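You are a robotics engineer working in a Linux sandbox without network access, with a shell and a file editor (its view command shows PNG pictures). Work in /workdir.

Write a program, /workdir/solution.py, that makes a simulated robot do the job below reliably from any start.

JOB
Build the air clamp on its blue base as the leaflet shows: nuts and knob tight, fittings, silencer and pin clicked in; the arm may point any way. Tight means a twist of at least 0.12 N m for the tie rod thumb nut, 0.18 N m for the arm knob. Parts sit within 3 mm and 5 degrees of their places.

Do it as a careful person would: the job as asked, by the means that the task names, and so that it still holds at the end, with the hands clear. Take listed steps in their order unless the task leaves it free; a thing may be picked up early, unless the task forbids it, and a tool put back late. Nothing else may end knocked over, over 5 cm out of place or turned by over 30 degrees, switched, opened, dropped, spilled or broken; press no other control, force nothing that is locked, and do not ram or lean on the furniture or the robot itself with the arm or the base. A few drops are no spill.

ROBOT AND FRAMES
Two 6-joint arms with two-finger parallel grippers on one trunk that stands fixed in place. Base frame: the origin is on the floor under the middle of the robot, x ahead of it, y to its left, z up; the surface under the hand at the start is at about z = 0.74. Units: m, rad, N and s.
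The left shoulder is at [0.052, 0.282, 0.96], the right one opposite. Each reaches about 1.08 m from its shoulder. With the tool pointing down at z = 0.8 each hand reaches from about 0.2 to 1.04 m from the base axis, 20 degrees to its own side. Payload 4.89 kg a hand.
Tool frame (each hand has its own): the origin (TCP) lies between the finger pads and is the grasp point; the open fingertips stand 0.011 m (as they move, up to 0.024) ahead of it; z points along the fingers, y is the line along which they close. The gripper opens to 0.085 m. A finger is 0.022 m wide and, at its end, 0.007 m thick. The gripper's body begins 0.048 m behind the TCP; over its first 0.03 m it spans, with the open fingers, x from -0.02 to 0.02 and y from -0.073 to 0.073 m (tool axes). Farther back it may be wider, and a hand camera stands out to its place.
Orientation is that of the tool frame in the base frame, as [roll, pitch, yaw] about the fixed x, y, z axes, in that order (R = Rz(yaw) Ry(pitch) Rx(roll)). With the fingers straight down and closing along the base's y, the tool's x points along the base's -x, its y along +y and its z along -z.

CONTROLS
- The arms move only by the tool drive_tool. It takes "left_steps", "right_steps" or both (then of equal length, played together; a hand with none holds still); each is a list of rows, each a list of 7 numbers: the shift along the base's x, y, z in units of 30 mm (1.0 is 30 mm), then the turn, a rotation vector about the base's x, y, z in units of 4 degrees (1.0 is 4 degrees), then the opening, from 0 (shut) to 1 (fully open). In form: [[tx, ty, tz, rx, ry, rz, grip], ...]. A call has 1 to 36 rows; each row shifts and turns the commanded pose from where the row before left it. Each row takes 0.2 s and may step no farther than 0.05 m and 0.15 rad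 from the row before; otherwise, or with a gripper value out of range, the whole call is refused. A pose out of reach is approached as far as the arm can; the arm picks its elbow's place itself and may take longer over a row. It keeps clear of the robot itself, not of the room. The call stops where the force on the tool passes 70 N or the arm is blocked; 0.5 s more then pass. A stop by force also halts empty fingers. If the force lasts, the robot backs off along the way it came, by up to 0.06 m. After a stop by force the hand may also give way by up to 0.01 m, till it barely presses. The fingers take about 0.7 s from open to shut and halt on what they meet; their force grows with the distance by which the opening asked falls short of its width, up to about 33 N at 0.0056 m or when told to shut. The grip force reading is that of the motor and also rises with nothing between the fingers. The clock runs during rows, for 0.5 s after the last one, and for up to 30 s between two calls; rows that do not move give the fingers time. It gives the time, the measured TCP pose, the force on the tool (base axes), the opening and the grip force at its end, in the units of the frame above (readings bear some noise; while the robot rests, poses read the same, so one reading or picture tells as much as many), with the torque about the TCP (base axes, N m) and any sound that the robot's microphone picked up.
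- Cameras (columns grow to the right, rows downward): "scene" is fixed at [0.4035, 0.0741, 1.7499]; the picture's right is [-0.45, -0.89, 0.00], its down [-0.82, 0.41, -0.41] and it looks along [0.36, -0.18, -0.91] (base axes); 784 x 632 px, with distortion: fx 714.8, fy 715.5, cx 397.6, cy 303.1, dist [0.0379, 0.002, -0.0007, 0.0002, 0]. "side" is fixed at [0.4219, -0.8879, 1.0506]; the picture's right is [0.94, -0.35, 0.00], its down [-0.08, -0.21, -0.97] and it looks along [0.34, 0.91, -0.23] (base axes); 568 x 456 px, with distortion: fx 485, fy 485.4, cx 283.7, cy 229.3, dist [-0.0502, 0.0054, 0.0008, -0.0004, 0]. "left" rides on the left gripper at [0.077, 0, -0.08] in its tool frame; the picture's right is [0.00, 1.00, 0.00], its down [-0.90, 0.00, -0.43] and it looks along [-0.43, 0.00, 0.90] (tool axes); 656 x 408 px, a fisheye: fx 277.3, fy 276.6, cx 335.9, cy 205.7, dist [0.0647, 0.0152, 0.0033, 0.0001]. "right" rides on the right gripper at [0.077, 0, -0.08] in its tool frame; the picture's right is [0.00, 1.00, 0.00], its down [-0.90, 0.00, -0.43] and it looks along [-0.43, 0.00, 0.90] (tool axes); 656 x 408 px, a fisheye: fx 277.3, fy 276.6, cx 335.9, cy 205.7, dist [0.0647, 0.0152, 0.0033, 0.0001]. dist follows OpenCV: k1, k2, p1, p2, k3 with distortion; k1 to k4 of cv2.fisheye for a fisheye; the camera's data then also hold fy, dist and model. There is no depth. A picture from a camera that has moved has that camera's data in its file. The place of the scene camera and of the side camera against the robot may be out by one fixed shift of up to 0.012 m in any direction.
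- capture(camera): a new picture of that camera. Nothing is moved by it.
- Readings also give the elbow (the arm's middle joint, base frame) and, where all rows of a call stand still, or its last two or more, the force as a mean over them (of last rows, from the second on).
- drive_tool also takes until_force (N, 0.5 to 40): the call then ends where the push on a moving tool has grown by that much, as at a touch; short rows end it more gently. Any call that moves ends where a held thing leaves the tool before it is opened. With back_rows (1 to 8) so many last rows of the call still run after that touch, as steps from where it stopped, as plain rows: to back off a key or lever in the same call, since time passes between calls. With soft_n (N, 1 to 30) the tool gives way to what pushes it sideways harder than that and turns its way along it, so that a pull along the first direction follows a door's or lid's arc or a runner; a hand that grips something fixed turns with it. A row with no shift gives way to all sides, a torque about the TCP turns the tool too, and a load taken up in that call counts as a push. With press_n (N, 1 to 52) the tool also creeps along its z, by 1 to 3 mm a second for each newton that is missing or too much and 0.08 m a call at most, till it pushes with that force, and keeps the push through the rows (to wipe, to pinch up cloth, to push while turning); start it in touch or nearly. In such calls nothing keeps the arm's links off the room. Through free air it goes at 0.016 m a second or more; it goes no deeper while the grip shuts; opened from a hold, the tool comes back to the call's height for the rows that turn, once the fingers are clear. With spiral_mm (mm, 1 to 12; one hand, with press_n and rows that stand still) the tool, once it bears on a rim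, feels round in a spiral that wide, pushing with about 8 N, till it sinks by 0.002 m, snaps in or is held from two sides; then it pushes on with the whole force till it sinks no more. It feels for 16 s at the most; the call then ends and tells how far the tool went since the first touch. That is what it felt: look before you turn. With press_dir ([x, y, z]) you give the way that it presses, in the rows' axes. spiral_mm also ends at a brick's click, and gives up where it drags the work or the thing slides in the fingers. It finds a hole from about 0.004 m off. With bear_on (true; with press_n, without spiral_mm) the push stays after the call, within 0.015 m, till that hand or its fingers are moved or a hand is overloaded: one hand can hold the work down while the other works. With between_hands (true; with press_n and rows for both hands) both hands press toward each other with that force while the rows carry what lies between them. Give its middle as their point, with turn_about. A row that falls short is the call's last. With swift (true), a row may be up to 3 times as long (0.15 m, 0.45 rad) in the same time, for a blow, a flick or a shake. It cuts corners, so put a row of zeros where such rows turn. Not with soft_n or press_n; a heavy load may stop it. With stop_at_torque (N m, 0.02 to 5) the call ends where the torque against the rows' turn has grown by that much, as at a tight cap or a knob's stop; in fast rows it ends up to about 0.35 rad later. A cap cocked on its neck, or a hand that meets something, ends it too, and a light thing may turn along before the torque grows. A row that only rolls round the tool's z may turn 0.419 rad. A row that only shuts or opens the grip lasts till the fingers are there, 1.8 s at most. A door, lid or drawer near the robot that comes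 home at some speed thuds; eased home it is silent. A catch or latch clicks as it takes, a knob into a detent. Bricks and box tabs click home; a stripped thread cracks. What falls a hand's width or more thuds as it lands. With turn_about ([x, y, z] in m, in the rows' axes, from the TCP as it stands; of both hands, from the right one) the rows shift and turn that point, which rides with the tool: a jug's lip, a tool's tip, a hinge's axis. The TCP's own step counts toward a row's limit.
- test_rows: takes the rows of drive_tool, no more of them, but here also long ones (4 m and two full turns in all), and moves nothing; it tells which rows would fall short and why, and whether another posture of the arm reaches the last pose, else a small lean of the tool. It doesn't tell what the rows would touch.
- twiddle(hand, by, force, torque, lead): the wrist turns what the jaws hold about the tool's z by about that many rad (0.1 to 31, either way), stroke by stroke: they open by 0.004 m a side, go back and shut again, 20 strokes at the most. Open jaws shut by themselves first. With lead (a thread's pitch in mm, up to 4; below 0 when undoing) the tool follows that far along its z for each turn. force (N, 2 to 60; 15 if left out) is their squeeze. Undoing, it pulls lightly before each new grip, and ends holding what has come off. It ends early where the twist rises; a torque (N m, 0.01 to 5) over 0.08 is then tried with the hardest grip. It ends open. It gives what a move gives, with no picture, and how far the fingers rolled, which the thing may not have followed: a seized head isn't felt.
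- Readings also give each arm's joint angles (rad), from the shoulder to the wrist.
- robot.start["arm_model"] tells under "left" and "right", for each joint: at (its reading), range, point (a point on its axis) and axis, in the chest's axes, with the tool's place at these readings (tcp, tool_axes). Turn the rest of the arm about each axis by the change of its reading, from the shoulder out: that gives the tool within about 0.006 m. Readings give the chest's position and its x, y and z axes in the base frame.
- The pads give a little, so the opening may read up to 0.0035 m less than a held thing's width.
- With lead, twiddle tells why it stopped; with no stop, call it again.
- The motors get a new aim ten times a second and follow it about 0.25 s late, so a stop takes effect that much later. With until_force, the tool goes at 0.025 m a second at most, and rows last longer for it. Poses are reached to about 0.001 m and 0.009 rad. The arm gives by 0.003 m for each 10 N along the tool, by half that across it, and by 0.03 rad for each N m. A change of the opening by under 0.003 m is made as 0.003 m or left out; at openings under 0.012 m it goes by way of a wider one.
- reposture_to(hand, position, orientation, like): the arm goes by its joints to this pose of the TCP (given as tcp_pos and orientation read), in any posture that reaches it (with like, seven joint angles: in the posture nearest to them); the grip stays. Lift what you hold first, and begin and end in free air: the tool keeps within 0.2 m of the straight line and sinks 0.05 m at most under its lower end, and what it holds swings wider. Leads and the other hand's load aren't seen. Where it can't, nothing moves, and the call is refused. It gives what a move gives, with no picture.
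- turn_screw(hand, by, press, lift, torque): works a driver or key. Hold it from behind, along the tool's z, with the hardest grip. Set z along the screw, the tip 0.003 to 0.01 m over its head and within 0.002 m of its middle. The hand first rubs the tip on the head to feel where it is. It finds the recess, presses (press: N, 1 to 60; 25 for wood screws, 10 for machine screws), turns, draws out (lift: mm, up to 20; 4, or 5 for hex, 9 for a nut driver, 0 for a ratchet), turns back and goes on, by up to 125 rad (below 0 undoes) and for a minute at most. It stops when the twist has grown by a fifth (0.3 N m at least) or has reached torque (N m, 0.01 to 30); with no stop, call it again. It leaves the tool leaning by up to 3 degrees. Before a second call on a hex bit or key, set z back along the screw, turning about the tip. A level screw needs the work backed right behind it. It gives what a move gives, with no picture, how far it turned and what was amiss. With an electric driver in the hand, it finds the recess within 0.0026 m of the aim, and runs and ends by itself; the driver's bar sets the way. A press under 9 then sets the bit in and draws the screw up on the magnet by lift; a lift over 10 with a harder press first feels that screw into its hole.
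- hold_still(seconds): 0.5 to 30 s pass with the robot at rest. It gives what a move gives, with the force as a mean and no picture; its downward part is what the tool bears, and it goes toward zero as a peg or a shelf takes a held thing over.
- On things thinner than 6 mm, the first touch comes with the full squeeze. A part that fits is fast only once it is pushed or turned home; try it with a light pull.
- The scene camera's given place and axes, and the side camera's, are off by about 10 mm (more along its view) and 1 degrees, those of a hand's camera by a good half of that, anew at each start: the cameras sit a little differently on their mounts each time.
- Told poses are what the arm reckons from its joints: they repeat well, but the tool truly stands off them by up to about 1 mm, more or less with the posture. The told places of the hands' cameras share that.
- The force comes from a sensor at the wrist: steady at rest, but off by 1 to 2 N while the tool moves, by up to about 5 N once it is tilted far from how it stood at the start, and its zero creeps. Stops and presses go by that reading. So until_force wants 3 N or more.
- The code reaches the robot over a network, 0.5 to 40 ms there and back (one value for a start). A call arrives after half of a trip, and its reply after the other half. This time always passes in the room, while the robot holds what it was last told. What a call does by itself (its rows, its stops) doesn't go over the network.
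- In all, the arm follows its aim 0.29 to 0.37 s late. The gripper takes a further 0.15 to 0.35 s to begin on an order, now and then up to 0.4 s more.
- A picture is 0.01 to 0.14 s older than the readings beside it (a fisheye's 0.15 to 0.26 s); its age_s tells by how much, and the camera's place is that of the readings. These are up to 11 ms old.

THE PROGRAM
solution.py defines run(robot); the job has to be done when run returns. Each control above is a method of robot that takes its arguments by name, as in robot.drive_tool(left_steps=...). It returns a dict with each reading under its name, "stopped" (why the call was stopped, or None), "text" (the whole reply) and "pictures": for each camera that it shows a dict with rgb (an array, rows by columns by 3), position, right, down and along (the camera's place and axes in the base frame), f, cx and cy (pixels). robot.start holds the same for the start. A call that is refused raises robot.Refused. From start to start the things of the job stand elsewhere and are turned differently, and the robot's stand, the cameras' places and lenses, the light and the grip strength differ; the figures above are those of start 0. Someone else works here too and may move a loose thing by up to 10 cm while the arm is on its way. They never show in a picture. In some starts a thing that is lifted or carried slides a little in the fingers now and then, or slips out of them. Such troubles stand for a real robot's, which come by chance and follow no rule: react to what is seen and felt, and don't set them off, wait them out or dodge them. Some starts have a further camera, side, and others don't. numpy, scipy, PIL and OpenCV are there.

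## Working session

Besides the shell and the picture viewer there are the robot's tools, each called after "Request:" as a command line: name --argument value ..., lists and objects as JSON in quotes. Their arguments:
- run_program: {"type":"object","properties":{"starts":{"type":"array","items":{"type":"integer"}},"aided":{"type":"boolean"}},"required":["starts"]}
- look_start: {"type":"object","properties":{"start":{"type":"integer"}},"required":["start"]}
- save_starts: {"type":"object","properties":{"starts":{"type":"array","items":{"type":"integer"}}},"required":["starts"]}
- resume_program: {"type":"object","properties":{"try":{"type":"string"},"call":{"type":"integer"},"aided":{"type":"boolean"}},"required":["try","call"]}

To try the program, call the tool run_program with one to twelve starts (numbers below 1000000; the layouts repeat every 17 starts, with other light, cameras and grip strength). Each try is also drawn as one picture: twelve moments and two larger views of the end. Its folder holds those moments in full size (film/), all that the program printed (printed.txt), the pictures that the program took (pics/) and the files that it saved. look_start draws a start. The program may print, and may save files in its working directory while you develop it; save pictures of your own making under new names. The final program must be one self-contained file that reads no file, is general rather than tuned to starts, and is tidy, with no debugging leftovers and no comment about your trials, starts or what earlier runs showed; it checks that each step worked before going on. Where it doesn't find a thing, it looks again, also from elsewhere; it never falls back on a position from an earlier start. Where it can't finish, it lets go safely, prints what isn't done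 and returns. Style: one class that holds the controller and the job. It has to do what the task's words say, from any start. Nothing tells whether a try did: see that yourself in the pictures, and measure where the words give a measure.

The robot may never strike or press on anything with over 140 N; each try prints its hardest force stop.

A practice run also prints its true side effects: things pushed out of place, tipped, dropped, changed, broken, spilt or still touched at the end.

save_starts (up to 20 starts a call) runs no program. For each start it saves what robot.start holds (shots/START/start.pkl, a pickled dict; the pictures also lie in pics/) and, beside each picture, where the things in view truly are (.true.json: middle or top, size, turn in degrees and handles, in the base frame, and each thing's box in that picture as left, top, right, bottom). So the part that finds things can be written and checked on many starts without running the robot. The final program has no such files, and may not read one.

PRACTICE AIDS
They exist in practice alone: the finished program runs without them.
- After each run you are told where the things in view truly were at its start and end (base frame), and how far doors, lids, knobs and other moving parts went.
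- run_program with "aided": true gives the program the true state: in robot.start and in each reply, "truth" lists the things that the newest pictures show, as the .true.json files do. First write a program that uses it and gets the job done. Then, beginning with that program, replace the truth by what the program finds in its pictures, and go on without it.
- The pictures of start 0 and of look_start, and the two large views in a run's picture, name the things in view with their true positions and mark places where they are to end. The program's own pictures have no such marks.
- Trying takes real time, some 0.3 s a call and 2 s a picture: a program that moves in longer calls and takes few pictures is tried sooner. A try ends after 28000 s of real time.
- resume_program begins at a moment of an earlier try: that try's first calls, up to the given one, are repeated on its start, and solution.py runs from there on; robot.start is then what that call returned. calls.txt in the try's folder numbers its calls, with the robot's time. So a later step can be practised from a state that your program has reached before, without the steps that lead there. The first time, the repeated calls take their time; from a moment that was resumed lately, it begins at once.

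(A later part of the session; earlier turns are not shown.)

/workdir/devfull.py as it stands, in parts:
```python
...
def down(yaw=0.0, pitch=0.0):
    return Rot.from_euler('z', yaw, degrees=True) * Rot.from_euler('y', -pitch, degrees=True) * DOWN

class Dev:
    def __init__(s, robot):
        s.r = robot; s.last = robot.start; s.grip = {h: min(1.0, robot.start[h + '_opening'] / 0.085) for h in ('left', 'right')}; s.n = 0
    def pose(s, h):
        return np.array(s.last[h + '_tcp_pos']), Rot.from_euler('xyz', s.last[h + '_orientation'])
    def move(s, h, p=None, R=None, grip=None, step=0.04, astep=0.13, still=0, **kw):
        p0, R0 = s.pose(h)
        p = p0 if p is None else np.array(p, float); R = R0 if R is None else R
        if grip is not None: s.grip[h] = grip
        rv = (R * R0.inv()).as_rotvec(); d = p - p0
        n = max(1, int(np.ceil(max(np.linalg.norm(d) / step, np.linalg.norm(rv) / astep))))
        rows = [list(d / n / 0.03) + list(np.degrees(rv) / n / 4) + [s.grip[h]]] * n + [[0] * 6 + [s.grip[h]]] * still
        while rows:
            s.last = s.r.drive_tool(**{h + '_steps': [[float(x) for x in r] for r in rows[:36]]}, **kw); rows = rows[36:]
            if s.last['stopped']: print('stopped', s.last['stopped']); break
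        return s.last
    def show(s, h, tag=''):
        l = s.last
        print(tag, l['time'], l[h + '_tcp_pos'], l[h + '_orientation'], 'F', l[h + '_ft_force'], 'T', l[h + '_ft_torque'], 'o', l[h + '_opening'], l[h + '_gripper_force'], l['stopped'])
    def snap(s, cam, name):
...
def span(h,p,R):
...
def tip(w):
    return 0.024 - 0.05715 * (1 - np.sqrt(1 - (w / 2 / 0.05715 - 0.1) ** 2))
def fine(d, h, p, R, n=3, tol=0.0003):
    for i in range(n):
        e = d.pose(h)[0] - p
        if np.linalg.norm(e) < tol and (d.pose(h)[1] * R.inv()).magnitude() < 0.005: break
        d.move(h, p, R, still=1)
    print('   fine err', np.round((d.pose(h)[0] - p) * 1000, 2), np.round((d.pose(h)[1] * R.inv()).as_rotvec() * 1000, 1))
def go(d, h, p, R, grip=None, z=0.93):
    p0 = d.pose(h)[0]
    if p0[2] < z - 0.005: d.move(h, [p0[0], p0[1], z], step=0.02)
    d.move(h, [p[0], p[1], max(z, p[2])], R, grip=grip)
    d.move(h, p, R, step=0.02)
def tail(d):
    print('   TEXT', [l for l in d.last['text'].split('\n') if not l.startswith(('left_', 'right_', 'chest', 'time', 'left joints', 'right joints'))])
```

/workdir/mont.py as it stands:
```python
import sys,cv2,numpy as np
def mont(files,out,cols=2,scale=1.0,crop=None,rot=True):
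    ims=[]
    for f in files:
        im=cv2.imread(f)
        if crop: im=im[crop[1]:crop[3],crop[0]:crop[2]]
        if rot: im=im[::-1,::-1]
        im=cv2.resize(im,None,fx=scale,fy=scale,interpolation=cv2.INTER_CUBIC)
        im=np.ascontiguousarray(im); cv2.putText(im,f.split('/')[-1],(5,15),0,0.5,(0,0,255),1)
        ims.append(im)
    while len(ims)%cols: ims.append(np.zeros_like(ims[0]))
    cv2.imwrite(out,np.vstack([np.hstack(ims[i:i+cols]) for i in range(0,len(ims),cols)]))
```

View /workdir/v/a.png

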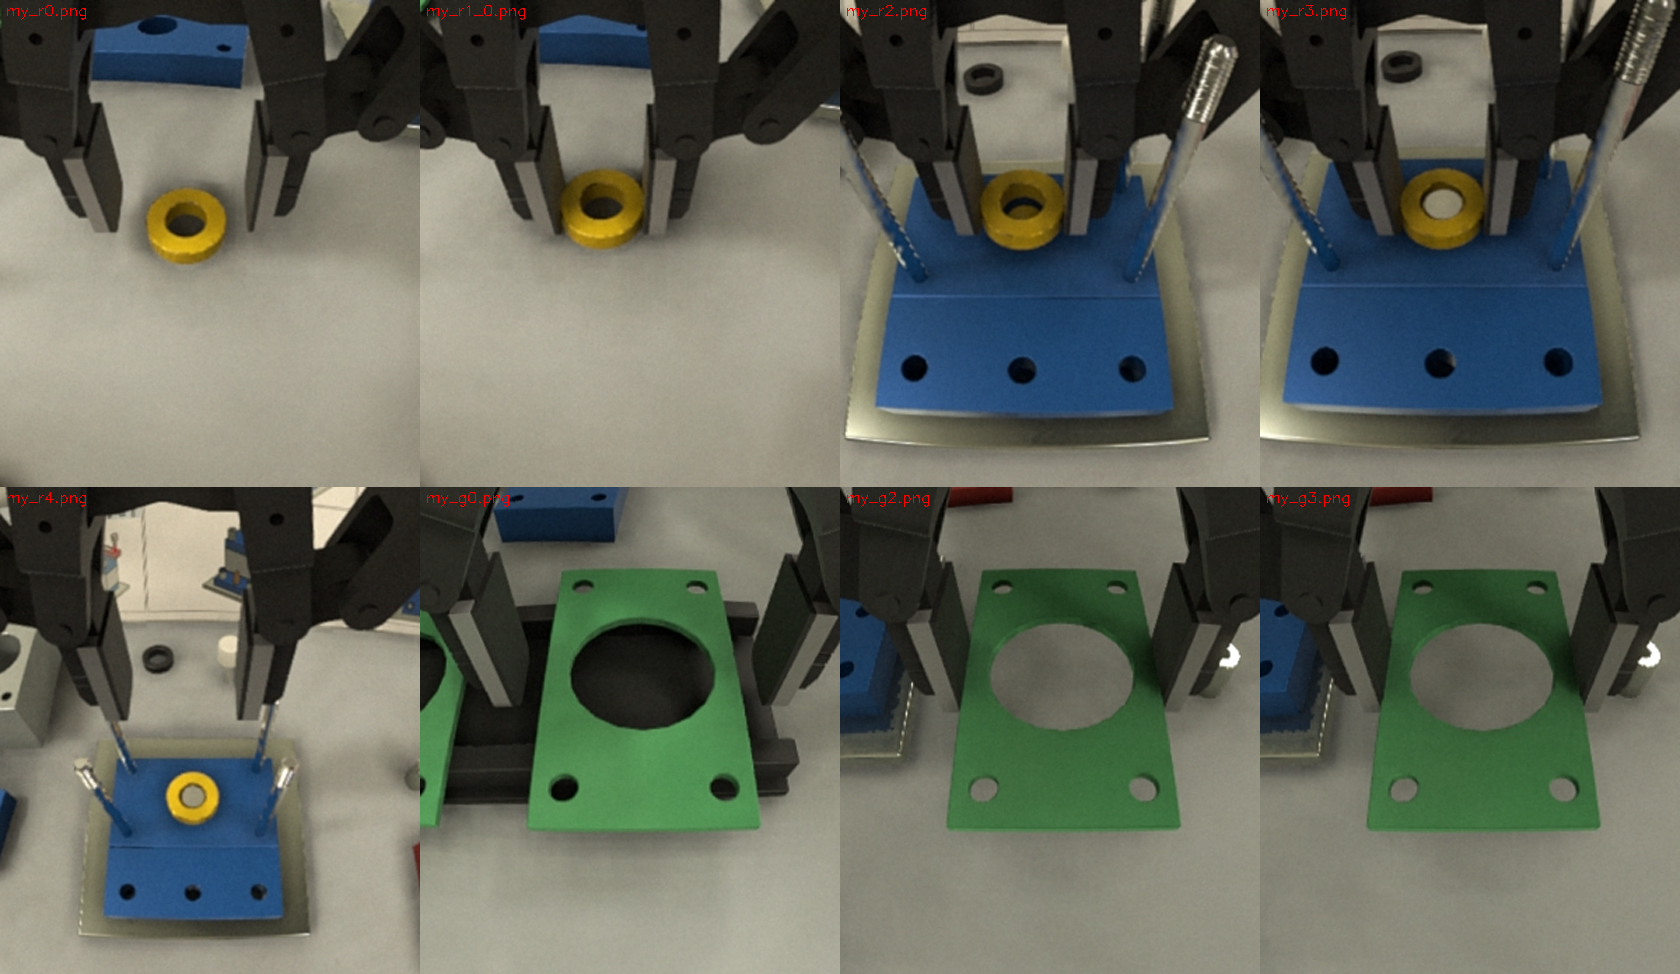

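```bash
cd /workdir; cat >> devfull.py <<'EOF'

def pick(d, h, c, yaw, tilt, w, low, force=1.0, z=0.93, op=0.012):
    """c: part's bottom centre; low: height of the fingertips' lowest corner over it."""
    R = down(yaw, tilt); t = np.radians(tilt); c = np.array(c, float)
    tipc = c + [0, 0, low + 0.010 * abs(np.sin(t))]
    tipc = tipc + down(yaw).apply([-1, 0, 0]) * 0.006 * np.sin(t)
    p = tipc - R.apply([0, 0, tip(w)])
    print('pick span', span(h, p, R))
    go(d, h, p + [0, 0, 0.02], R, grip=(w + op) / 0.085, z=z); d.move(h, p, R, step=0.01); fine(d, h, p, R, 2, 0.0005)
    d.move(h, grip=max(0, w - 0.006 * force) / 0.085, still=2); d.show(h, 'gripped')
    p0, R0 = d.pose(h); off = R0.inv().apply(c - p0); off[1] = 0
    return off
def put(d, h, off, yaw, tilt, xy, ztop, zseat, name, z=0.93, f=5, lift=True, err=(0, 0)):
    R = down(yaw, tilt); xy = np.array(xy) + err
    p = np.r_[xy, ztop + 0.003] - R.apply(off); print('put span', span(h, p, R))
    go(d, h, p, R, z=max(z, p[2] + 0.005)); fine(d, h, p, R); d.snap(h, name + '0'); d.show(h, 'hover')
    q = np.r_[xy, zseat] - R.apply(off); q[:2] = d.pose(h)[0][:2]
    d.move(h, q, d.pose(h)[1], step=0.004, until_force=f); d.show(h, 'down')
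    print('   bottom at', round(d.pose(h)[0][2] + R.apply(off)[2], 4), 'top', ztop, 'seat', zseat)
def release(d, h, name, up=0.93):
    d.move(h, grip=min(1, (d.last[h + '_opening'] + 0.008) / 0.085), still=2); tail(d)
    p = d.pose(h)[0]; d.move(h, [p[0], p[1], max(up, p[2] + 0.03)], step=0.02); d.snap(h, name + '1')
EOF
sed -i "s/print('stopped', s.last\['stopped'\]); break/break/; s/l\[h + '_gripper_force'\], l\['stopped'\])/l[h + '_gripper_force'], (l['stopped'] or '')[:70])/" devfull.py
cat devfull.py > solution.py; cat >> solution.py <<'EOF'

def run(robot):
    d = Dev(robot); h = 'right'
    BR = [0.8643, -0.06]; BL = [0.8637, -0.0595]
    off = pick(d, h, [0.736, 0.0905, 0.74], 0, 0, 0.028, 0.001)
    put(d, h, off, 90, 0, BR, 0.772, 0.764, 'ring'); release(d, h, 'ring')
    d.move(h, [0.7, -0.4, 0.95], down())
    h = 'left'
    off = pick(d, h, [0.8245, 0.2468, 0.754], -91.7, 22, 0.054, -0.007)
    put(d, h, off, -90, 22, BL, 0.851, 0.764, 'gask'); release(d, h, 'gask')
    off = pick(d, h, [0.9573, 0.075, 0.74], 1.7, 22, 0.054, 0.022)
    put(d, h, off, -90, 22, BL, 0.851, 0.766, 'barrel', z=0.92); release(d, h, 'barrel')
    off = pick(d, h, [0.7065, 0.2265, 0.74], -30, 22, 0.014, 0.07, op=0.02)
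    put(d, h, off, -30, 22, BL, 0.852, 0.770, 'rod', z=0.97); release(d, h, 'rod', 0.96)
EOF
```

```text
(no output)
```

Request:
run_program --starts '[0]'

```text
start 0: the program ran to its end; ended at 119 s after 69 calls; force stops 0; side effects: none; picture: runs/008_start0/film.png
truly, at the start (base frame, m): cylinder gasket middle [0.825, 0.246, 0.755], turned -92.0 degrees; cylinder gasket middle [0.903, 0.245, 0.755], turned -90.0 degrees; buffer ring middle [0.736, 0.09, 0.744], turned -37.0 degrees; buffer ring middle [0.63, 0.153, 0.744], turned 147.0 degrees; cylinder barrel middle [0.958, 0.075, 0.765], turned 2.0 degrees; piston rod middle [0.707, 0.226, 0.8], turned -149.0 degrees; piston ring middle [0.706, 0.35, 0.744], turned -165.0 degrees; cylinder head middle [0.853, 0.108, 0.749], turned -98.0 degrees; rod bush middle [0.664, -0.24, 0.752], turned 20.0 degrees; rod wiper middle [0.987, -0.031, 0.744], turned -34.0 degrees; clamp arm middle [0.797, -0.212, 0.747], turned -179.0 degrees; tie rod thumb nut middle [0.931, -0.275, 0.751], turned 171.0 degrees; tie rod thumb nut middle [0.63, -0.3, 0.751], turned 36.0 degrees; tie rod thumb nut middle [0.886, -0.211, 0.751], turned 114.0 degrees; tie rod thumb nut middle [0.663, -0.033, 0.751], turned 170.0 degrees; arm knob middle [0.804, -0.464, 0.749], turned 21.0 degrees
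truly, at the end (base frame, m): cylinder gasket middle [0.864, -0.06, 0.767], turned -90.0 degrees; cylinder gasket middle [0.903, 0.245, 0.755], turned -90.0 degrees; buffer ring middle [0.864, -0.06, 0.77], turned 53.0 degrees; buffer ring middle [0.63, 0.153, 0.744], turned 147.0 degrees; cylinder barrel middle [0.958, 0.075, 0.765], turned 2.0 degrees; piston rod middle [0.865, -0.06, 0.834], turned -149.0 degrees; piston ring middle [0.706, 0.35, 0.744], turned -165.0 degrees; cylinder head middle [0.853, 0.108, 0.749], turned -98.0 degrees; rod bush middle [0.664, -0.24, 0.752], turned 20.0 degrees; rod wiper middle [0.987, -0.031, 0.744], turned -34.0 degrees; clamp arm middle [0.797, -0.212, 0.747], turned -179.0 degrees; tie rod thumb nut middle [0.931, -0.275, 0.751], turned 171.0 degrees; tie rod thumb nut middle [0.63, -0.3, 0.751], turned 36.0 degrees; tie rod thumb nut middle [0.886, -0.211, 0.751], turned 114.0 degrees; tie rod thumb nut middle [0.663, -0.033, 0.751], turned 170.0 degrees; arm knob middle [0.804, -0.464, 0.749], turned 21.0 degrees
.8]
hover 22.1 [0.8648, -0.0597, 0.8002] [-3.14, 0.002, -1.566] F [0.2, -0.1, 0.0] T [0.02, 0.04, -0.01] o 0.0276 28.4 
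down 23.8 [0.8643, -0.0597, 0.7905] [-3.14, 0.002, -1.566] F [0.4, -0.2, 1.3] T [0.04, 0.05, 0.01] o 0.0276 28.4 stopped in row 3 (right hand): the force on the tool changed by as muc
   bottom at 0.7659 top 0.772 seat 0.764
   TEXT []
pick span (np.float64(0.6610902108812904), np.float64(96.35354222927882))
   fine err [-0.15 -0.1  -0.29] [ 5.8 -6.3 -0.7]
gripped 42.5 [0.8245, 0.2519, 0.7689] [3.135, 0.378, 1.538] F [-0.2, -0.5, 0.3] T [0.09, -0.04, 0.02] o 0.0539 25.6 
put span (np.float64(0.7909313646313417), np.float64(71.84630144821263))
   fine err [ 0.2  -0.99 -0.17] [5.  1.5 1.6]
hover 54.2 [0.8639, -0.0553, 0.8687] [-3.14, 0.379, 1.573] F [-0.1, -0.6, -0.2] T [0.08, -0.02, 0.0] o 0.0539 25.4 
down 57.8 [0.8642, -0.0552, 0.8195] [-3.14, 0.377, 1.571] F [-0.2, -1.0, 1.0] T [0.11, -0.03, 0.01] o 0.0539 25.4 stopped in row 16 (left hand): the force on the tool changed by as muc
   bottom at 0.8046 top 0.851 seat 0.764
   TEXT []
pick span (np.float64(0.7706248788381023), np.float64(-15.24952813931589))
   fine err [-0.8   0.55  0.61] [ 0.6 -2.   2.1]
gripped 73.3 [0.9513, 0.0752, 0.785] [3.138, 0.381, -3.112] F [0.4, 0.1, -0.9] T [0.01, -0.45, 0.13] o 0.0539 32.1 
put span (np.float64(0.7957192872175829), np.float64(71.90846067274737))
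   fine err [ 0.2  -0.92 -0.18] [ 2.   3.3 -3.1]
hover 82.9 [0.8639, -0.0543, 0.8988] [-3.138, 0.382, 1.569] F [0.0, -0.3, -0.2] T [0.04, -0.02, -0.01] o 0.0477 0.1 
down 87.9 [0.8638, -0.0544, 0.8212] [-3.14, 0.38, 1.569] F [-0.5, 0.0, 1.4] T [0.03, -0.07, 0.02] o 0.0477 0.1 stopped in row 22 (left hand): the force on the tool changed by as muc
   bottom at 0.7762 top 0.851 seat 0.766
   TEXT []
pick span (np.float64(0.47576290346214023), np.float64(27.038249370027362))
   fine err [-0.57  0.13  0.31] [ 1.9 -3.4 -2.6]
gripped 101.8 [0.7002, 0.23, 0.8363] [3.138, 0.386, 2.614] F [-0.5, -0.2, -0.5] T [0.03, -0.11, 0.03] o 0.0139 32.5 
put span (np.float64(0.7563830870769701), np.float64(7.641668443034916))
   fine err [ 0.57 -0.21  0.09] [ 1.9 -3.4 -2.6]
hover 110.8 [0.8582, -0.0562, 0.9514] [3.138, 0.386, 2.614] F [-1.1, -0.6, -2.6] T [0.06, -0.19, 0.06] o 0.0139 32.5 
down 116.0 [0.8583, -0.0562, 0.8703] [3.138, 0.386, 2.614] F [-0.3, -0.3, -2.1] T [0.05, -0.07, 0.05] o 0.0139 32.9 stopped in row 22 (left hand): the force on the tool changed by as muc
   bottom at 0.774 top 0.852 seat 0.77
   TEXT []
```

```bash
cd /workdir; sed -n 30,52p runs/008_start0/calls.txt; python3 -c "
from mont import *
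d='runs/008_start0/my_'
mont([d+n+'.png' for n in ['gask0','gask1','barrel0','rod0']],'v/a.png',4,1.3,(166,40,506,408))
"
```

```text
30 54.2 s drive_tool
31 54.2 s capture
32 57.8 s drive_tool
33 60.0 s drive_tool
34 61.9 s drive_tool
35 61.9 s capture
36 65.2 s drive_tool
37 67.3 s drive_tool
38 68.5 s drive_tool
39 69.6 s drive_tool
40 70.7 s drive_tool
41 73.3 s drive_tool
42 75.0 s drive_tool
43 78.5 s drive_tool
44 79.6 s drive_tool
45 80.7 s drive_tool
46 81.8 s drive_tool
47 82.9 s drive_tool
48 83.0 s capture
49 87.9 s drive_tool
50 89.7 s drive_tool
51 91.6 s drive_tool
52 91.6 s capture
```

View /workdir/runs/008_start0/film.png

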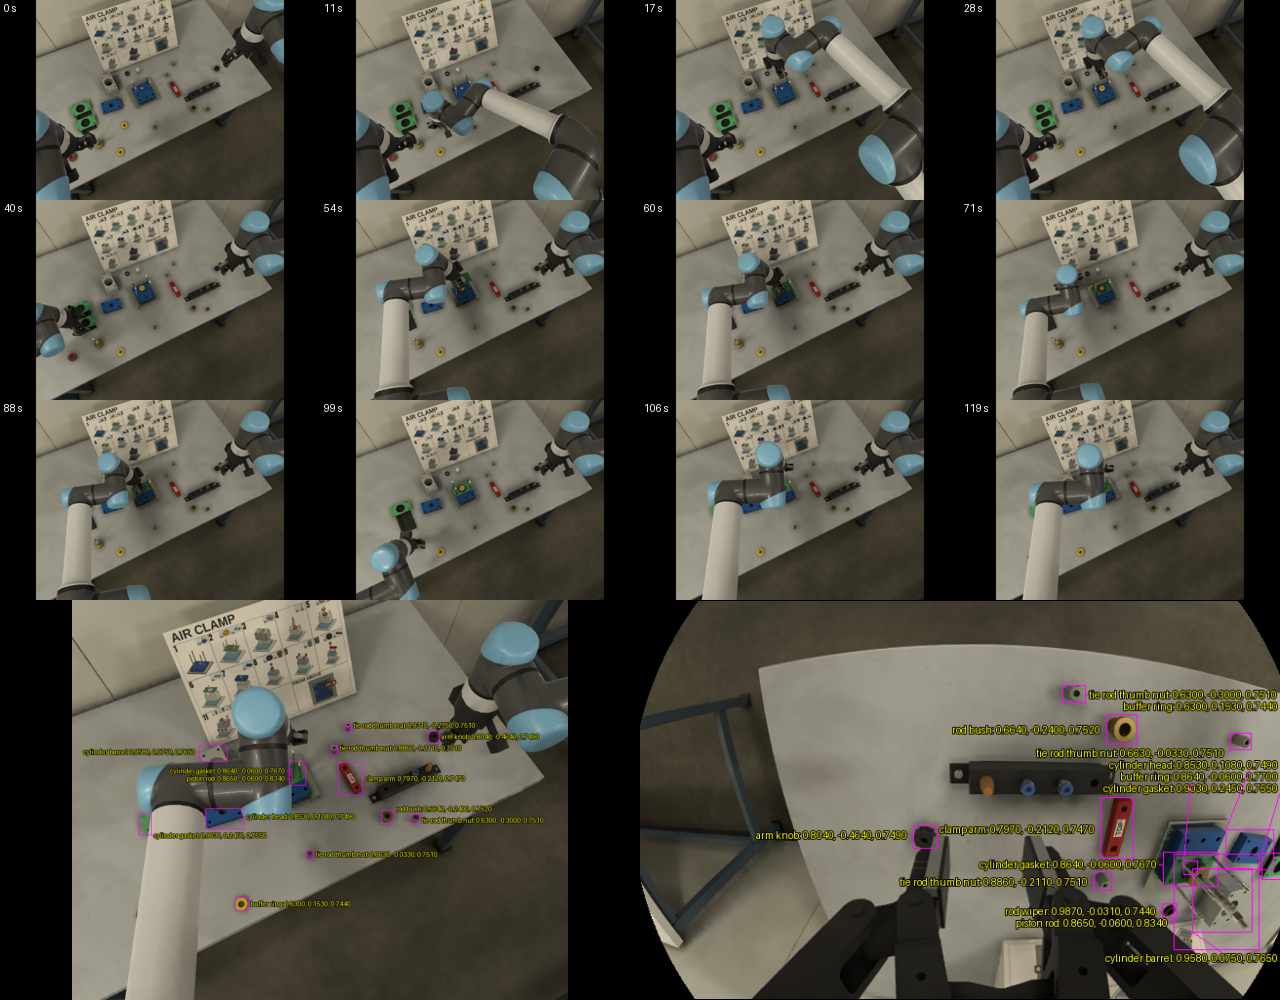

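View /workdir/v/a.png

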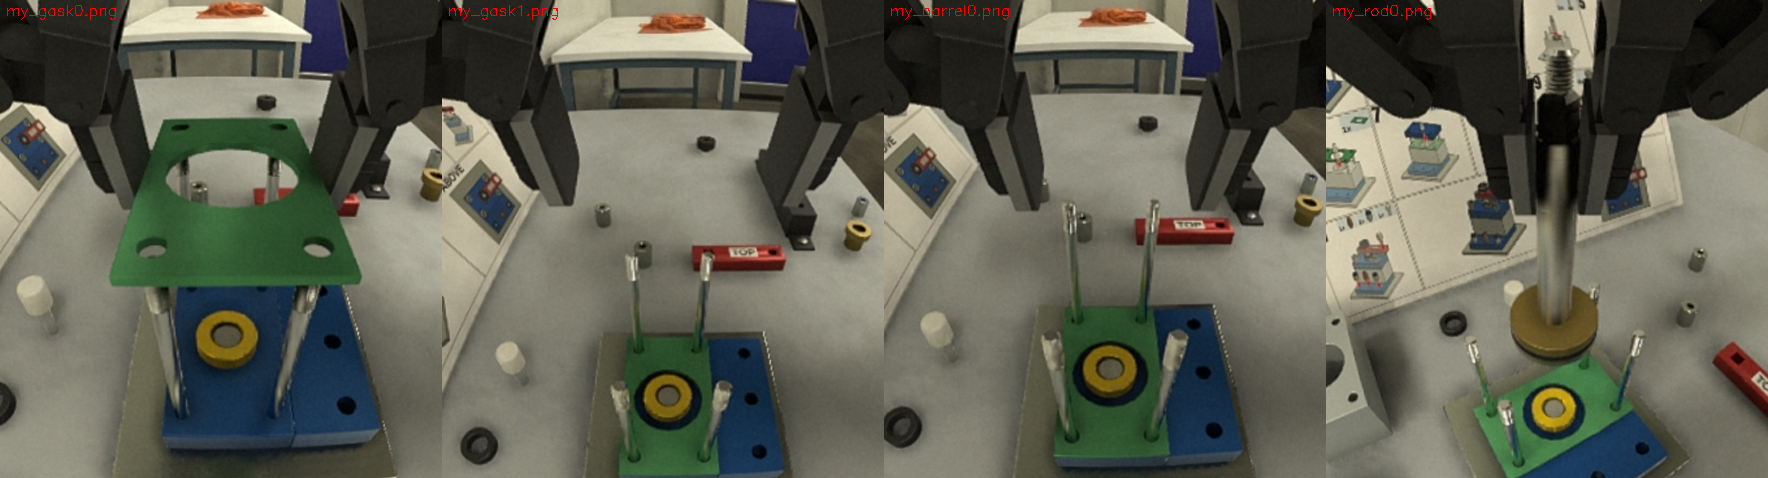

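```bash
cd /workdir; cat devfull.py > solution.py; cat >> solution.py <<'EOF'

def run(robot):
    d = Dev(robot); h = 'left'; d.grip[h] = 0.048 / 0.085
    d.show(h)
    for i in range(6):
        d.move(h, d.pose(h)[0] + [0, 0, 0.008], step=0.004, still=1); d.show(h); tail(d)
    d.snap(h, 'x')
EOF
```

```text
(no output)
```

Request:
resume_program --try "008_start0" --call 41

```text
start 0: the program ran to its end; ended at 82 s after 7 calls; force stops 0; side effects: none; picture: runs/009_start0/film.png
truly, at the start (base frame, m): cylinder gasket middle [0.825, 0.246, 0.755], turned -92.0 degrees; cylinder gasket middle [0.903, 0.245, 0.755], turned -90.0 degrees; buffer ring middle [0.736, 0.09, 0.744], turned -37.0 degrees; buffer ring middle [0.63, 0.153, 0.744], turned 147.0 degrees; cylinder barrel middle [0.958, 0.075, 0.765], turned 2.0 degrees; piston rod middle [0.707, 0.226, 0.8], turned -149.0 degrees; piston ring middle [0.706, 0.35, 0.744], turned -165.0 degrees; cylinder head middle [0.853, 0.108, 0.749], turned -98.0 degrees; rod bush middle [0.664, -0.24, 0.752], turned 20.0 degrees; rod wiper middle [0.987, -0.031, 0.744], turned -34.0 degrees; clamp arm middle [0.797, -0.212, 0.747], turned -179.0 degrees; tie rod thumb nut middle [0.931, -0.275, 0.751], turned 171.0 degrees; tie rod thumb nut middle [0.63, -0.3, 0.751], turned 36.0 degrees; tie rod thumb nut middle [0.886, -0.211, 0.751], turned 114.0 degrees; tie rod thumb nut middle [0.663, -0.033, 0.751], turned 170.0 degrees; arm knob middle [0.804, -0.464, 0.749], turned 21.0 degrees
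truly, at the end (base frame, m): cylinder gasket middle [0.864, -0.06, 0.767], turned -90.0 degrees; cylinder gasket middle [0.903, 0.245, 0.755], turned -90.0 degrees; buffer ring middle [0.864, -0.06, 0.77], turned 53.0 degrees; buffer ring middle [0.63, 0.153, 0.744], turned 147.0 degrees; cylinder barrel middle [0.96, 0.073, 0.765], turned 8.0 degrees; piston rod middle [0.707, 0.226, 0.8], turned -149.0 degrees; piston ring middle [0.706, 0.35, 0.744], turned -165.0 degrees; cylinder head middle [0.853, 0.108, 0.749], turned -98.0 degrees; rod bush middle [0.664, -0.24, 0.752], turned 20.0 degrees; rod wiper middle [0.987, -0.031, 0.744], turned -34.0 degrees; clamp arm middle [0.797, -0.212, 0.747], turned -179.0 degrees; tie rod thumb nut middle [0.931, -0.275, 0.751], turned 171.0 degrees; tie rod thumb nut middle [0.63, -0.3, 0.751], turned 36.0 degrees; tie rod thumb nut middle [0.886, -0.211, 0.751], turned 114.0 degrees; tie rod thumb nut middle [0.663, -0.033, 0.751], turned 170.0 degrees; arm knob middle [0.804, -0.464, 0.749], turned 21.0 degrees
 73.3 [0.9513, 0.075, 0.7849] [3.138, 0.381, -3.112] F [0.4, 0.1, -0.9] T [0.01, -0.45, 0.13] o 0.0539 32.2 
 74.8 [0.9516, 0.0754, 0.7919] [3.138, 0.377, -3.112] F [-0.7, -0.7, -6.0] T [0.1, -0.13, 0.02] o 0.0539 32.3 
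   TEXT []
 76.4 [0.952, 0.0748, 0.8005] [3.138, 0.375, -3.112] F [-0.3, -0.5, -5.5] T [0.07, -0.07, 0.01] o 0.0539 32.6 
   TEXT []
 77.9 [0.9517, 0.0748, 0.8083] [3.138, 0.375, -3.112] F [-1.1, -0.9, -5.8] T [0.12, -0.18, 0.02] o 0.0539 32.3 
   TEXT []
 79.4 [0.9515, 0.0754, 0.8164] [3.138, 0.377, -3.112] F [-0.3, -0.4, -5.3] T [0.05, -0.05, 0.01] o 0.0539 32.5 
   TEXT []
 80.9 [0.9518, 0.0748, 0.8247] [3.138, 0.375, -3.112] F [-0.8, -0.5, -5.5] T [0.07, -0.13, 0.02] o 0.0539 32.9 
   TEXT []
 82.1 [0.9521, 0.0751, 0.8332] [3.138, 0.38, -3.11] F [-0.4, -0.9, -0.7] T [0.12, -0.09, 0.04] o 0.0484 0.0 stopped in row 4 (left hand): the held thing left the tool; the comman
   TEXT ['stopped in row 4 (left hand): the held thing left the tool; the commanded pose is now the measured one']
```

```bash
cd /workdir; cat devfull.py > solution.py; cat >> solution.py <<'EOF'

def run(robot):
    d = Dev(robot); h = 'left'; d.grip[h] = 0.048 / 0.085
    BR = [0.8643, -0.06]; BL = [0.8637, -0.0595]
    d.move(h, d.pose(h)[0] + [0, 0, 0.14], step=0.02); d.show(h)
    for i in range(2):
        off = pick(d, h, [0.9573, 0.075, 0.74], 1.7, 22, 0.054, 0.022, force=2, op=0.025)
        p = d.pose(h)[0]
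        d.move(h, p + [0, 0, 0.14], step=0.02); d.show(h)
        if d.last['stopped']: continue
        d.last = robot.hold_still(seconds=5); d.show(h)
        if i == 0: d.move(h, p, step=0.02); d.show(h)
    put(d, h, off, -90, 22, BL, 0.851, 0.766, 'barrel', z=0.92, f=8); release(d, h, 'barrel')
    off = pick(d, h, [0.7065, 0.2265, 0.74], -30, 22, 0.014, 0.075, op=0.02)
    put(d, h, off, -30, 22, BL, 0.852, 0.770, 'rod', z=0.97, f=8); release(d, h, 'rod', 0.96)
EOF
```

```text
(no output)
```

Request:
resume_program --try "008_start0" --call 41

```text
start 0: the program ran to its end; ended at 146 s after 43 calls; force stops 1, the hardest at 85 N; side effects: none; picture: runs/010_start0/film.png
truly, at the start (base frame, m): cylinder gasket middle [0.825, 0.246, 0.755], turned -92.0 degrees; cylinder gasket middle [0.903, 0.245, 0.755], turned -90.0 degrees; buffer ring middle [0.736, 0.09, 0.744], turned -37.0 degrees; buffer ring middle [0.63, 0.153, 0.744], turned 147.0 degrees; cylinder barrel middle [0.958, 0.075, 0.765], turned 2.0 degrees; piston rod middle [0.707, 0.226, 0.8], turned -149.0 degrees; piston ring middle [0.706, 0.35, 0.744], turned -165.0 degrees; cylinder head middle [0.853, 0.108, 0.749], turned -98.0 degrees; rod bush middle [0.664, -0.24, 0.752], turned 20.0 degrees; rod wiper middle [0.987, -0.031, 0.744], turned -34.0 degrees; clamp arm middle [0.797, -0.212, 0.747], turned -179.0 degrees; tie rod thumb nut middle [0.931, -0.275, 0.751], turned 171.0 degrees; tie rod thumb nut middle [0.63, -0.3, 0.751], turned 36.0 degrees; tie rod thumb nut middle [0.886, -0.211, 0.751], turned 114.0 degrees; tie rod thumb nut middle [0.663, -0.033, 0.751], turned 170.0 degrees; arm knob middle [0.804, -0.464, 0.749], turned 21.0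 degrees
truly, at the end (base frame, m): cylinder gasket middle [0.864, -0.06, 0.767], turned -90.0 degrees; cylinder gasket middle [0.903, 0.245, 0.755], turned -90.0 degrees; buffer ring middle [0.864, -0.06, 0.77], turned 53.0 degrees; buffer ring middle [0.63, 0.153, 0.744], turned 147.0 degrees; cylinder barrel middle [0.96, 0.087, 0.767], turned 1.0 degrees; piston rod middle [0.864, -0.059, 0.834], turned -148.0 degrees; piston ring middle [0.706, 0.35, 0.744], turned -165.0 degrees; cylinder head middle [0.853, 0.108, 0.749], turned -98.0 degrees; rod bush middle [0.664, -0.24, 0.752], turned 20.0 degrees; rod wiper middle [0.987, -0.031, 0.744], turned -34.0 degrees; clamp arm middle [0.797, -0.212, 0.747], turned -179.0 degrees; tie rod thumb nut middle [0.931, -0.275, 0.751], turned 171.0 degrees; tie rod thumb nut middle [0.63, -0.3, 0.751], turned 36.0 degrees; tie rod thumb nut middle [0.886, -0.211, 0.751], turned 114.0 degrees; tie rod thumb nut middle [0.663, -0.033, 0.751], turned 170.0 degrees; arm knob middle [0.804, -0.464, 0.749], turned 21.0 degrees
 75.5 [0.9518, 0.0752, 0.9241] [3.14, 0.381, -3.11] F [-0.2, -0.6, -0.7] T [0.07, -0.08, 0.03] o 0.044 0.0 stopped in row 8 (left hand): the held thing left the tool; the comman
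pick span (np.float64(0.7706248788381023), np.float64(-15.24952813931589))
   fine err [ 2.9  -4.45 17.51] [-62.8 -15.9   5.8]
gripped 87.2 [0.9566, 0.0712, 0.8141] [-3.098, 0.412, -3.089] F [-3.8, 4.4, 21.5] T [-0.06, -0.07, 0.28] o 0.045 11.7 
 88.4 [0.9555, 0.0692, 0.8574] [-3.102, 0.405, -3.095] F [-0.8, -0.5, -0.6] T [0.06, -0.14, 0.03] o 0.0344 0.1 stopped in row 4 (left hand): the held thing left the tool; the comman
pick span (np.float64(0.7706248788381023), np.float64(-15.24952813931589))
   fine err [ 0.1  -0.35  7.71] [ 6.2 -1.8  4.4]
gripped 100.3 [0.9522, 0.0745, 0.7919] [3.138, 0.389, -3.105] F [1.6, -5.9, 45.0] T [-0.13, 0.36, 0.72] o 0.0809 21.9 
 101.7 [0.9503, 0.0779, 0.8347] [3.12, 0.372, -3.134] F [-0.8, -0.5, -0.7] T [0.08, -0.15, 0.01] o 0.044 0.9 stopped in row 5 (left hand): the held thing left the tool; the comman
put span (np.float64(0.7976107918342764), np.float64(71.82429961056714))
   fine err [ 0.1  -0.15 -0.03] [-4.   1.5 -0.4]
hover 108.8 [0.8638, -0.0548, 0.9059] [-3.14, 0.388, 1.571] F [0.2, -0.4, -0.3] T [0.03, 0.01, -0.01] o 0.0418 0.1 
down 114.0 [0.8634, -0.0545, 0.8217] [-3.14, 0.384, 1.572] F [-1.5, -0.5, 6.8] T [0.24, 0.02, 0.07] o 0.0418 0.6 
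   bottom at 0.7698 top 0.851 seat 0.766
   TEXT ['stops so far: 1, the hardest at 85 N']
pick span (np.float64(0.47649377093566025), np.float64(27.038249370027362))
   fine err [0.33 0.33 0.11] [-5.   1.7 -2.1]
gripped 128.1 [0.7011, 0.2304, 0.8411] [-3.135, 0.386, 2.618] F [-0.7, -0.2, -0.8] T [0.04, -0.14, 0.05] o 0.0139 32.3 
put span (np.float64(0.7581091509186735), np.float64(7.636253593181477))
   fine err [0.56 0.29 0.18] [-2.9  1.6  3.7]
hover 137.0 [0.8587, -0.056, 0.9563] [-3.138, 0.384, 2.623] F [-1.0, -0.7, -2.5] T [0.08, -0.16, 0.07] o 0.0139 32.9 
down 142.7 [0.858, -0.0556, 0.8749] [-3.138, 0.386, 2.623] F [-0.3, -0.2, 0.5] T [0.0, -0.06, 0.01] o 0.0139 32.9 stopped in row 22 (left hand): the force on the tool changed by as muc
   bottom at 0.7738 top 0.852 seat 0.77
   TEXT ['stops so far: 1, the hardest at 85 N']
```

```bash
cd /workdir; cat devfull.py > solution.py; cat >> solution.py <<'EOF'

def run(robot):
    d = Dev(robot)
    d.move('left', [0.55, 0.40, 1.09])
    def rel(dp, rv=(0, 0, 0), n=1, still=0, **kw):
        d.last = robot.drive_tool(right_steps=[[x / 0.03 / n for x in dp] + [np.degrees(x) / 4 / n for x in rv] + [1]] * n + [[0, 0, 0, 0, 0, 0, 1]] * still, **kw)
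        p, R = d.pose('right')
        return np.r_[p - p0, (R * R0.inv()).as_rotvec()] * 1000
    d.move('right', [0.84, -0.10, 0.96], down())
    d.move('right', [0.86, -0.06, 0.90], down(), still=3)
    p0, R0 = d.pose('right')
    f = lambda a: ' '.join('%.1f' % x for x in a[:3]) + '|' + ' '.join('%.0f' % x for x in a[3:])
    print('rx', [f(rel([0, 0, 0], [0.002, 0, 0])) for i in range(10)])
    print('back', f(rel([0, 0, 0], [-0.02, 0, 0])))
    print('y', [f(rel([0, 0.00025, 0]))[:12] for i in range(16)])
    print('back', f(rel([0, -0.004, 0])))
    out = []
    for i in range(8):
        rel([0, 0, 0.005]); out.append(f(rel([0, 0, -0.005])))
    print('updown', out)
    out = []
    for i in range(8):
        rel([0, 0.005 * (-1) ** i, 0]); out.append(f(rel([0, -0.005 * (-1) ** i, 0])))
    print('side', out)
    out = []
    for i in range(10):
        rel([0, 0.00015, 0.005]); out.append(f(rel([0, 0, -0.005]))[:12])
    print('updown+0.15y', out)
EOF
```

```text
(no output)
```

Request:
run_program --starts '[1]'

```text
start 1: the program ran to its end; ended at 74 s after 83 calls; force stops 0; side effects: none; picture: runs/011_start1/film.png
truly, at the start (base frame, m): cylinder gasket middle [0.815, 0.345, 0.755], turned -90.0 degrees; cylinder gasket middle [0.903, 0.345, 0.755], turned -90.0 degrees; buffer ring middle [0.744, 0.342, 0.744], turned 173.0 degrees; buffer ring middle [0.642, 0.314, 0.744], turned 91.0 degrees; cylinder barrel middle [0.973, 0.146, 0.765], turned -90.0 degrees; piston rod middle [0.71, 0.235, 0.8], turned 62.0 degrees; piston ring middle [0.96, 0.258, 0.744], turned 150.0 degrees; cylinder head middle [0.823, 0.221, 0.749], turned 53.0 degrees; rod bush middle [0.93, -0.118, 0.752], turned 53.0 degrees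; rod wiper middle [0.798, -0.091, 0.744], turned 89.0 degrees; clamp arm middle [0.682, 0.107, 0.747], turned 24.0 degrees; tie rod thumb nut middle [0.748, -0.063, 0.751], turned 18.0 degrees; tie rod thumb nut middle [0.668, -0.357, 0.751], turned -120.0 degrees; tie rod thumb nut middle [0.912, -0.2, 0.751], turned -14.0 degrees; tie rod thumb nut middle [0.706, -0.057, 0.751], turned 63.0 degrees; arm knob middle [0.655, -0.07, 0.749], turned -26.0 degrees
truly, at the end (base frame, m): cylinder gasket middle [0.815, 0.345, 0.755], turned -90.0 degrees; cylinder gasket middle [0.903, 0.345, 0.755], turned -90.0 degrees; buffer ring middle [0.744, 0.342, 0.744], turned 173.0 degrees; buffer ring middle [0.642, 0.314, 0.744], turned 91.0 degrees; cylinder barrel middle [0.973, 0.146, 0.765], turned -90.0 degrees; piston rod middle [0.71, 0.235, 0.8], turned 62.0 degrees; piston ring middle [0.96, 0.258, 0.744], turned 150.0 degrees; cylinder head middle [0.823, 0.221, 0.749], turned 53.0 degrees; rod bush middle [0.93, -0.118, 0.752], turned 53.0 degrees; rod wiper middle [0.798, -0.091, 0.744], turned 89.0 degrees; clamp arm middle [0.682, 0.107, 0.747], turned 24.0 degrees; tie rod thumb nut middle [0.748, -0.063, 0.751], turned 18.0 degrees; tie rod thumb nut middle [0.668, -0.357, 0.751], turned -120.0 degrees; tie rod thumb nut middle [0.912, -0.2, 0.751], turned -14.0 degrees; tie rod thumb nut middle [0.706, -0.057, 0.751], turned 63.0 degrees; arm knob middle [0.655, -0.07, 0.749], turned -26.0 degrees
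rx ['0.0 -0.1 0.0|0 0 0', '0.0 -0.1 0.0|0 0 0', '0.0 -0.1 0.0|0 0 0', '0.0 -0.1 0.0|0 0 0', '0.0 -0.2 0.0|8 4 -0', '0.0 -0.2 0.1|8 4 -0', '0.0 -0.2 0.0|8 4 -0', '-0.2 -0.4 -0.6|12 -3 -1', '-0.2 -0.4 -0.3|19 0 -1', '-0.1 -0.5 -0.2|21 0 -1']
back 0.1 -0.1 -0.2|1 0 0
y ['-0.1 -0.2 -0', '-0.1 -0.2 -0', '-0.1 -0.2 -0', '-0.3 0.8 -0.', '-0.3 0.8 -0.', '0.5 1.1 -0.5', '0.6 1.1 -0.4', '0.6 1.1 -0.4', '0.1 2.3 -0.3', '0.1 2.3 -0.4', '0.1 2.3 -0.4', '0.1 2.3 -0.4', '0.1 2.3 -0.4', '0.1 2.3 -0.4', '-0.3 3.1 -0.', '-0.3 3.0 -0.']
back 0.2 -1.2 -0.2|1 0 0
updown ['0.2 -1.4 -0.7|0 0 0', '0.4 -1.3 -0.4|0 0 0', '0.2 -1.2 -0.2|0 0 0', '0.2 -1.4 -0.6|0 0 0', '0.4 -1.3 -0.4|0 0 0', '0.1 -1.4 -0.2|0 0 0', '0.2 -1.5 -0.2|0 0 0', '0.4 -1.2 -0.8|0 0 0']
side ['0.5 -1.1 -0.5|1 0 0', '0.7 -1.2 -0.2|0 0 0', '0.2 -0.8 -0.2|1 0 0', '0.2 -0.7 0.1|0 0 0', '0.1 -0.8 -0.2|1 0 0', '0.2 -0.8 0.0|0 0 0', '0.0 -0.9 0.1|1 0 0', '0.3 -0.8 -0.2|0 0 0']
updown+0.15y ['0.0 -0.9 -0.', '0.2 -0.8 -0.', '0.1 -0.7 0.0', '0.1 -0.8 -0.', '0.3 -0.9 -0.', '0.0 -0.1 -0.', '0.2 -0.4 -0.', '0.1 -0.2 -0.', '0.2 -0.2 -0.', '0.2 -0.2 -0.']
```

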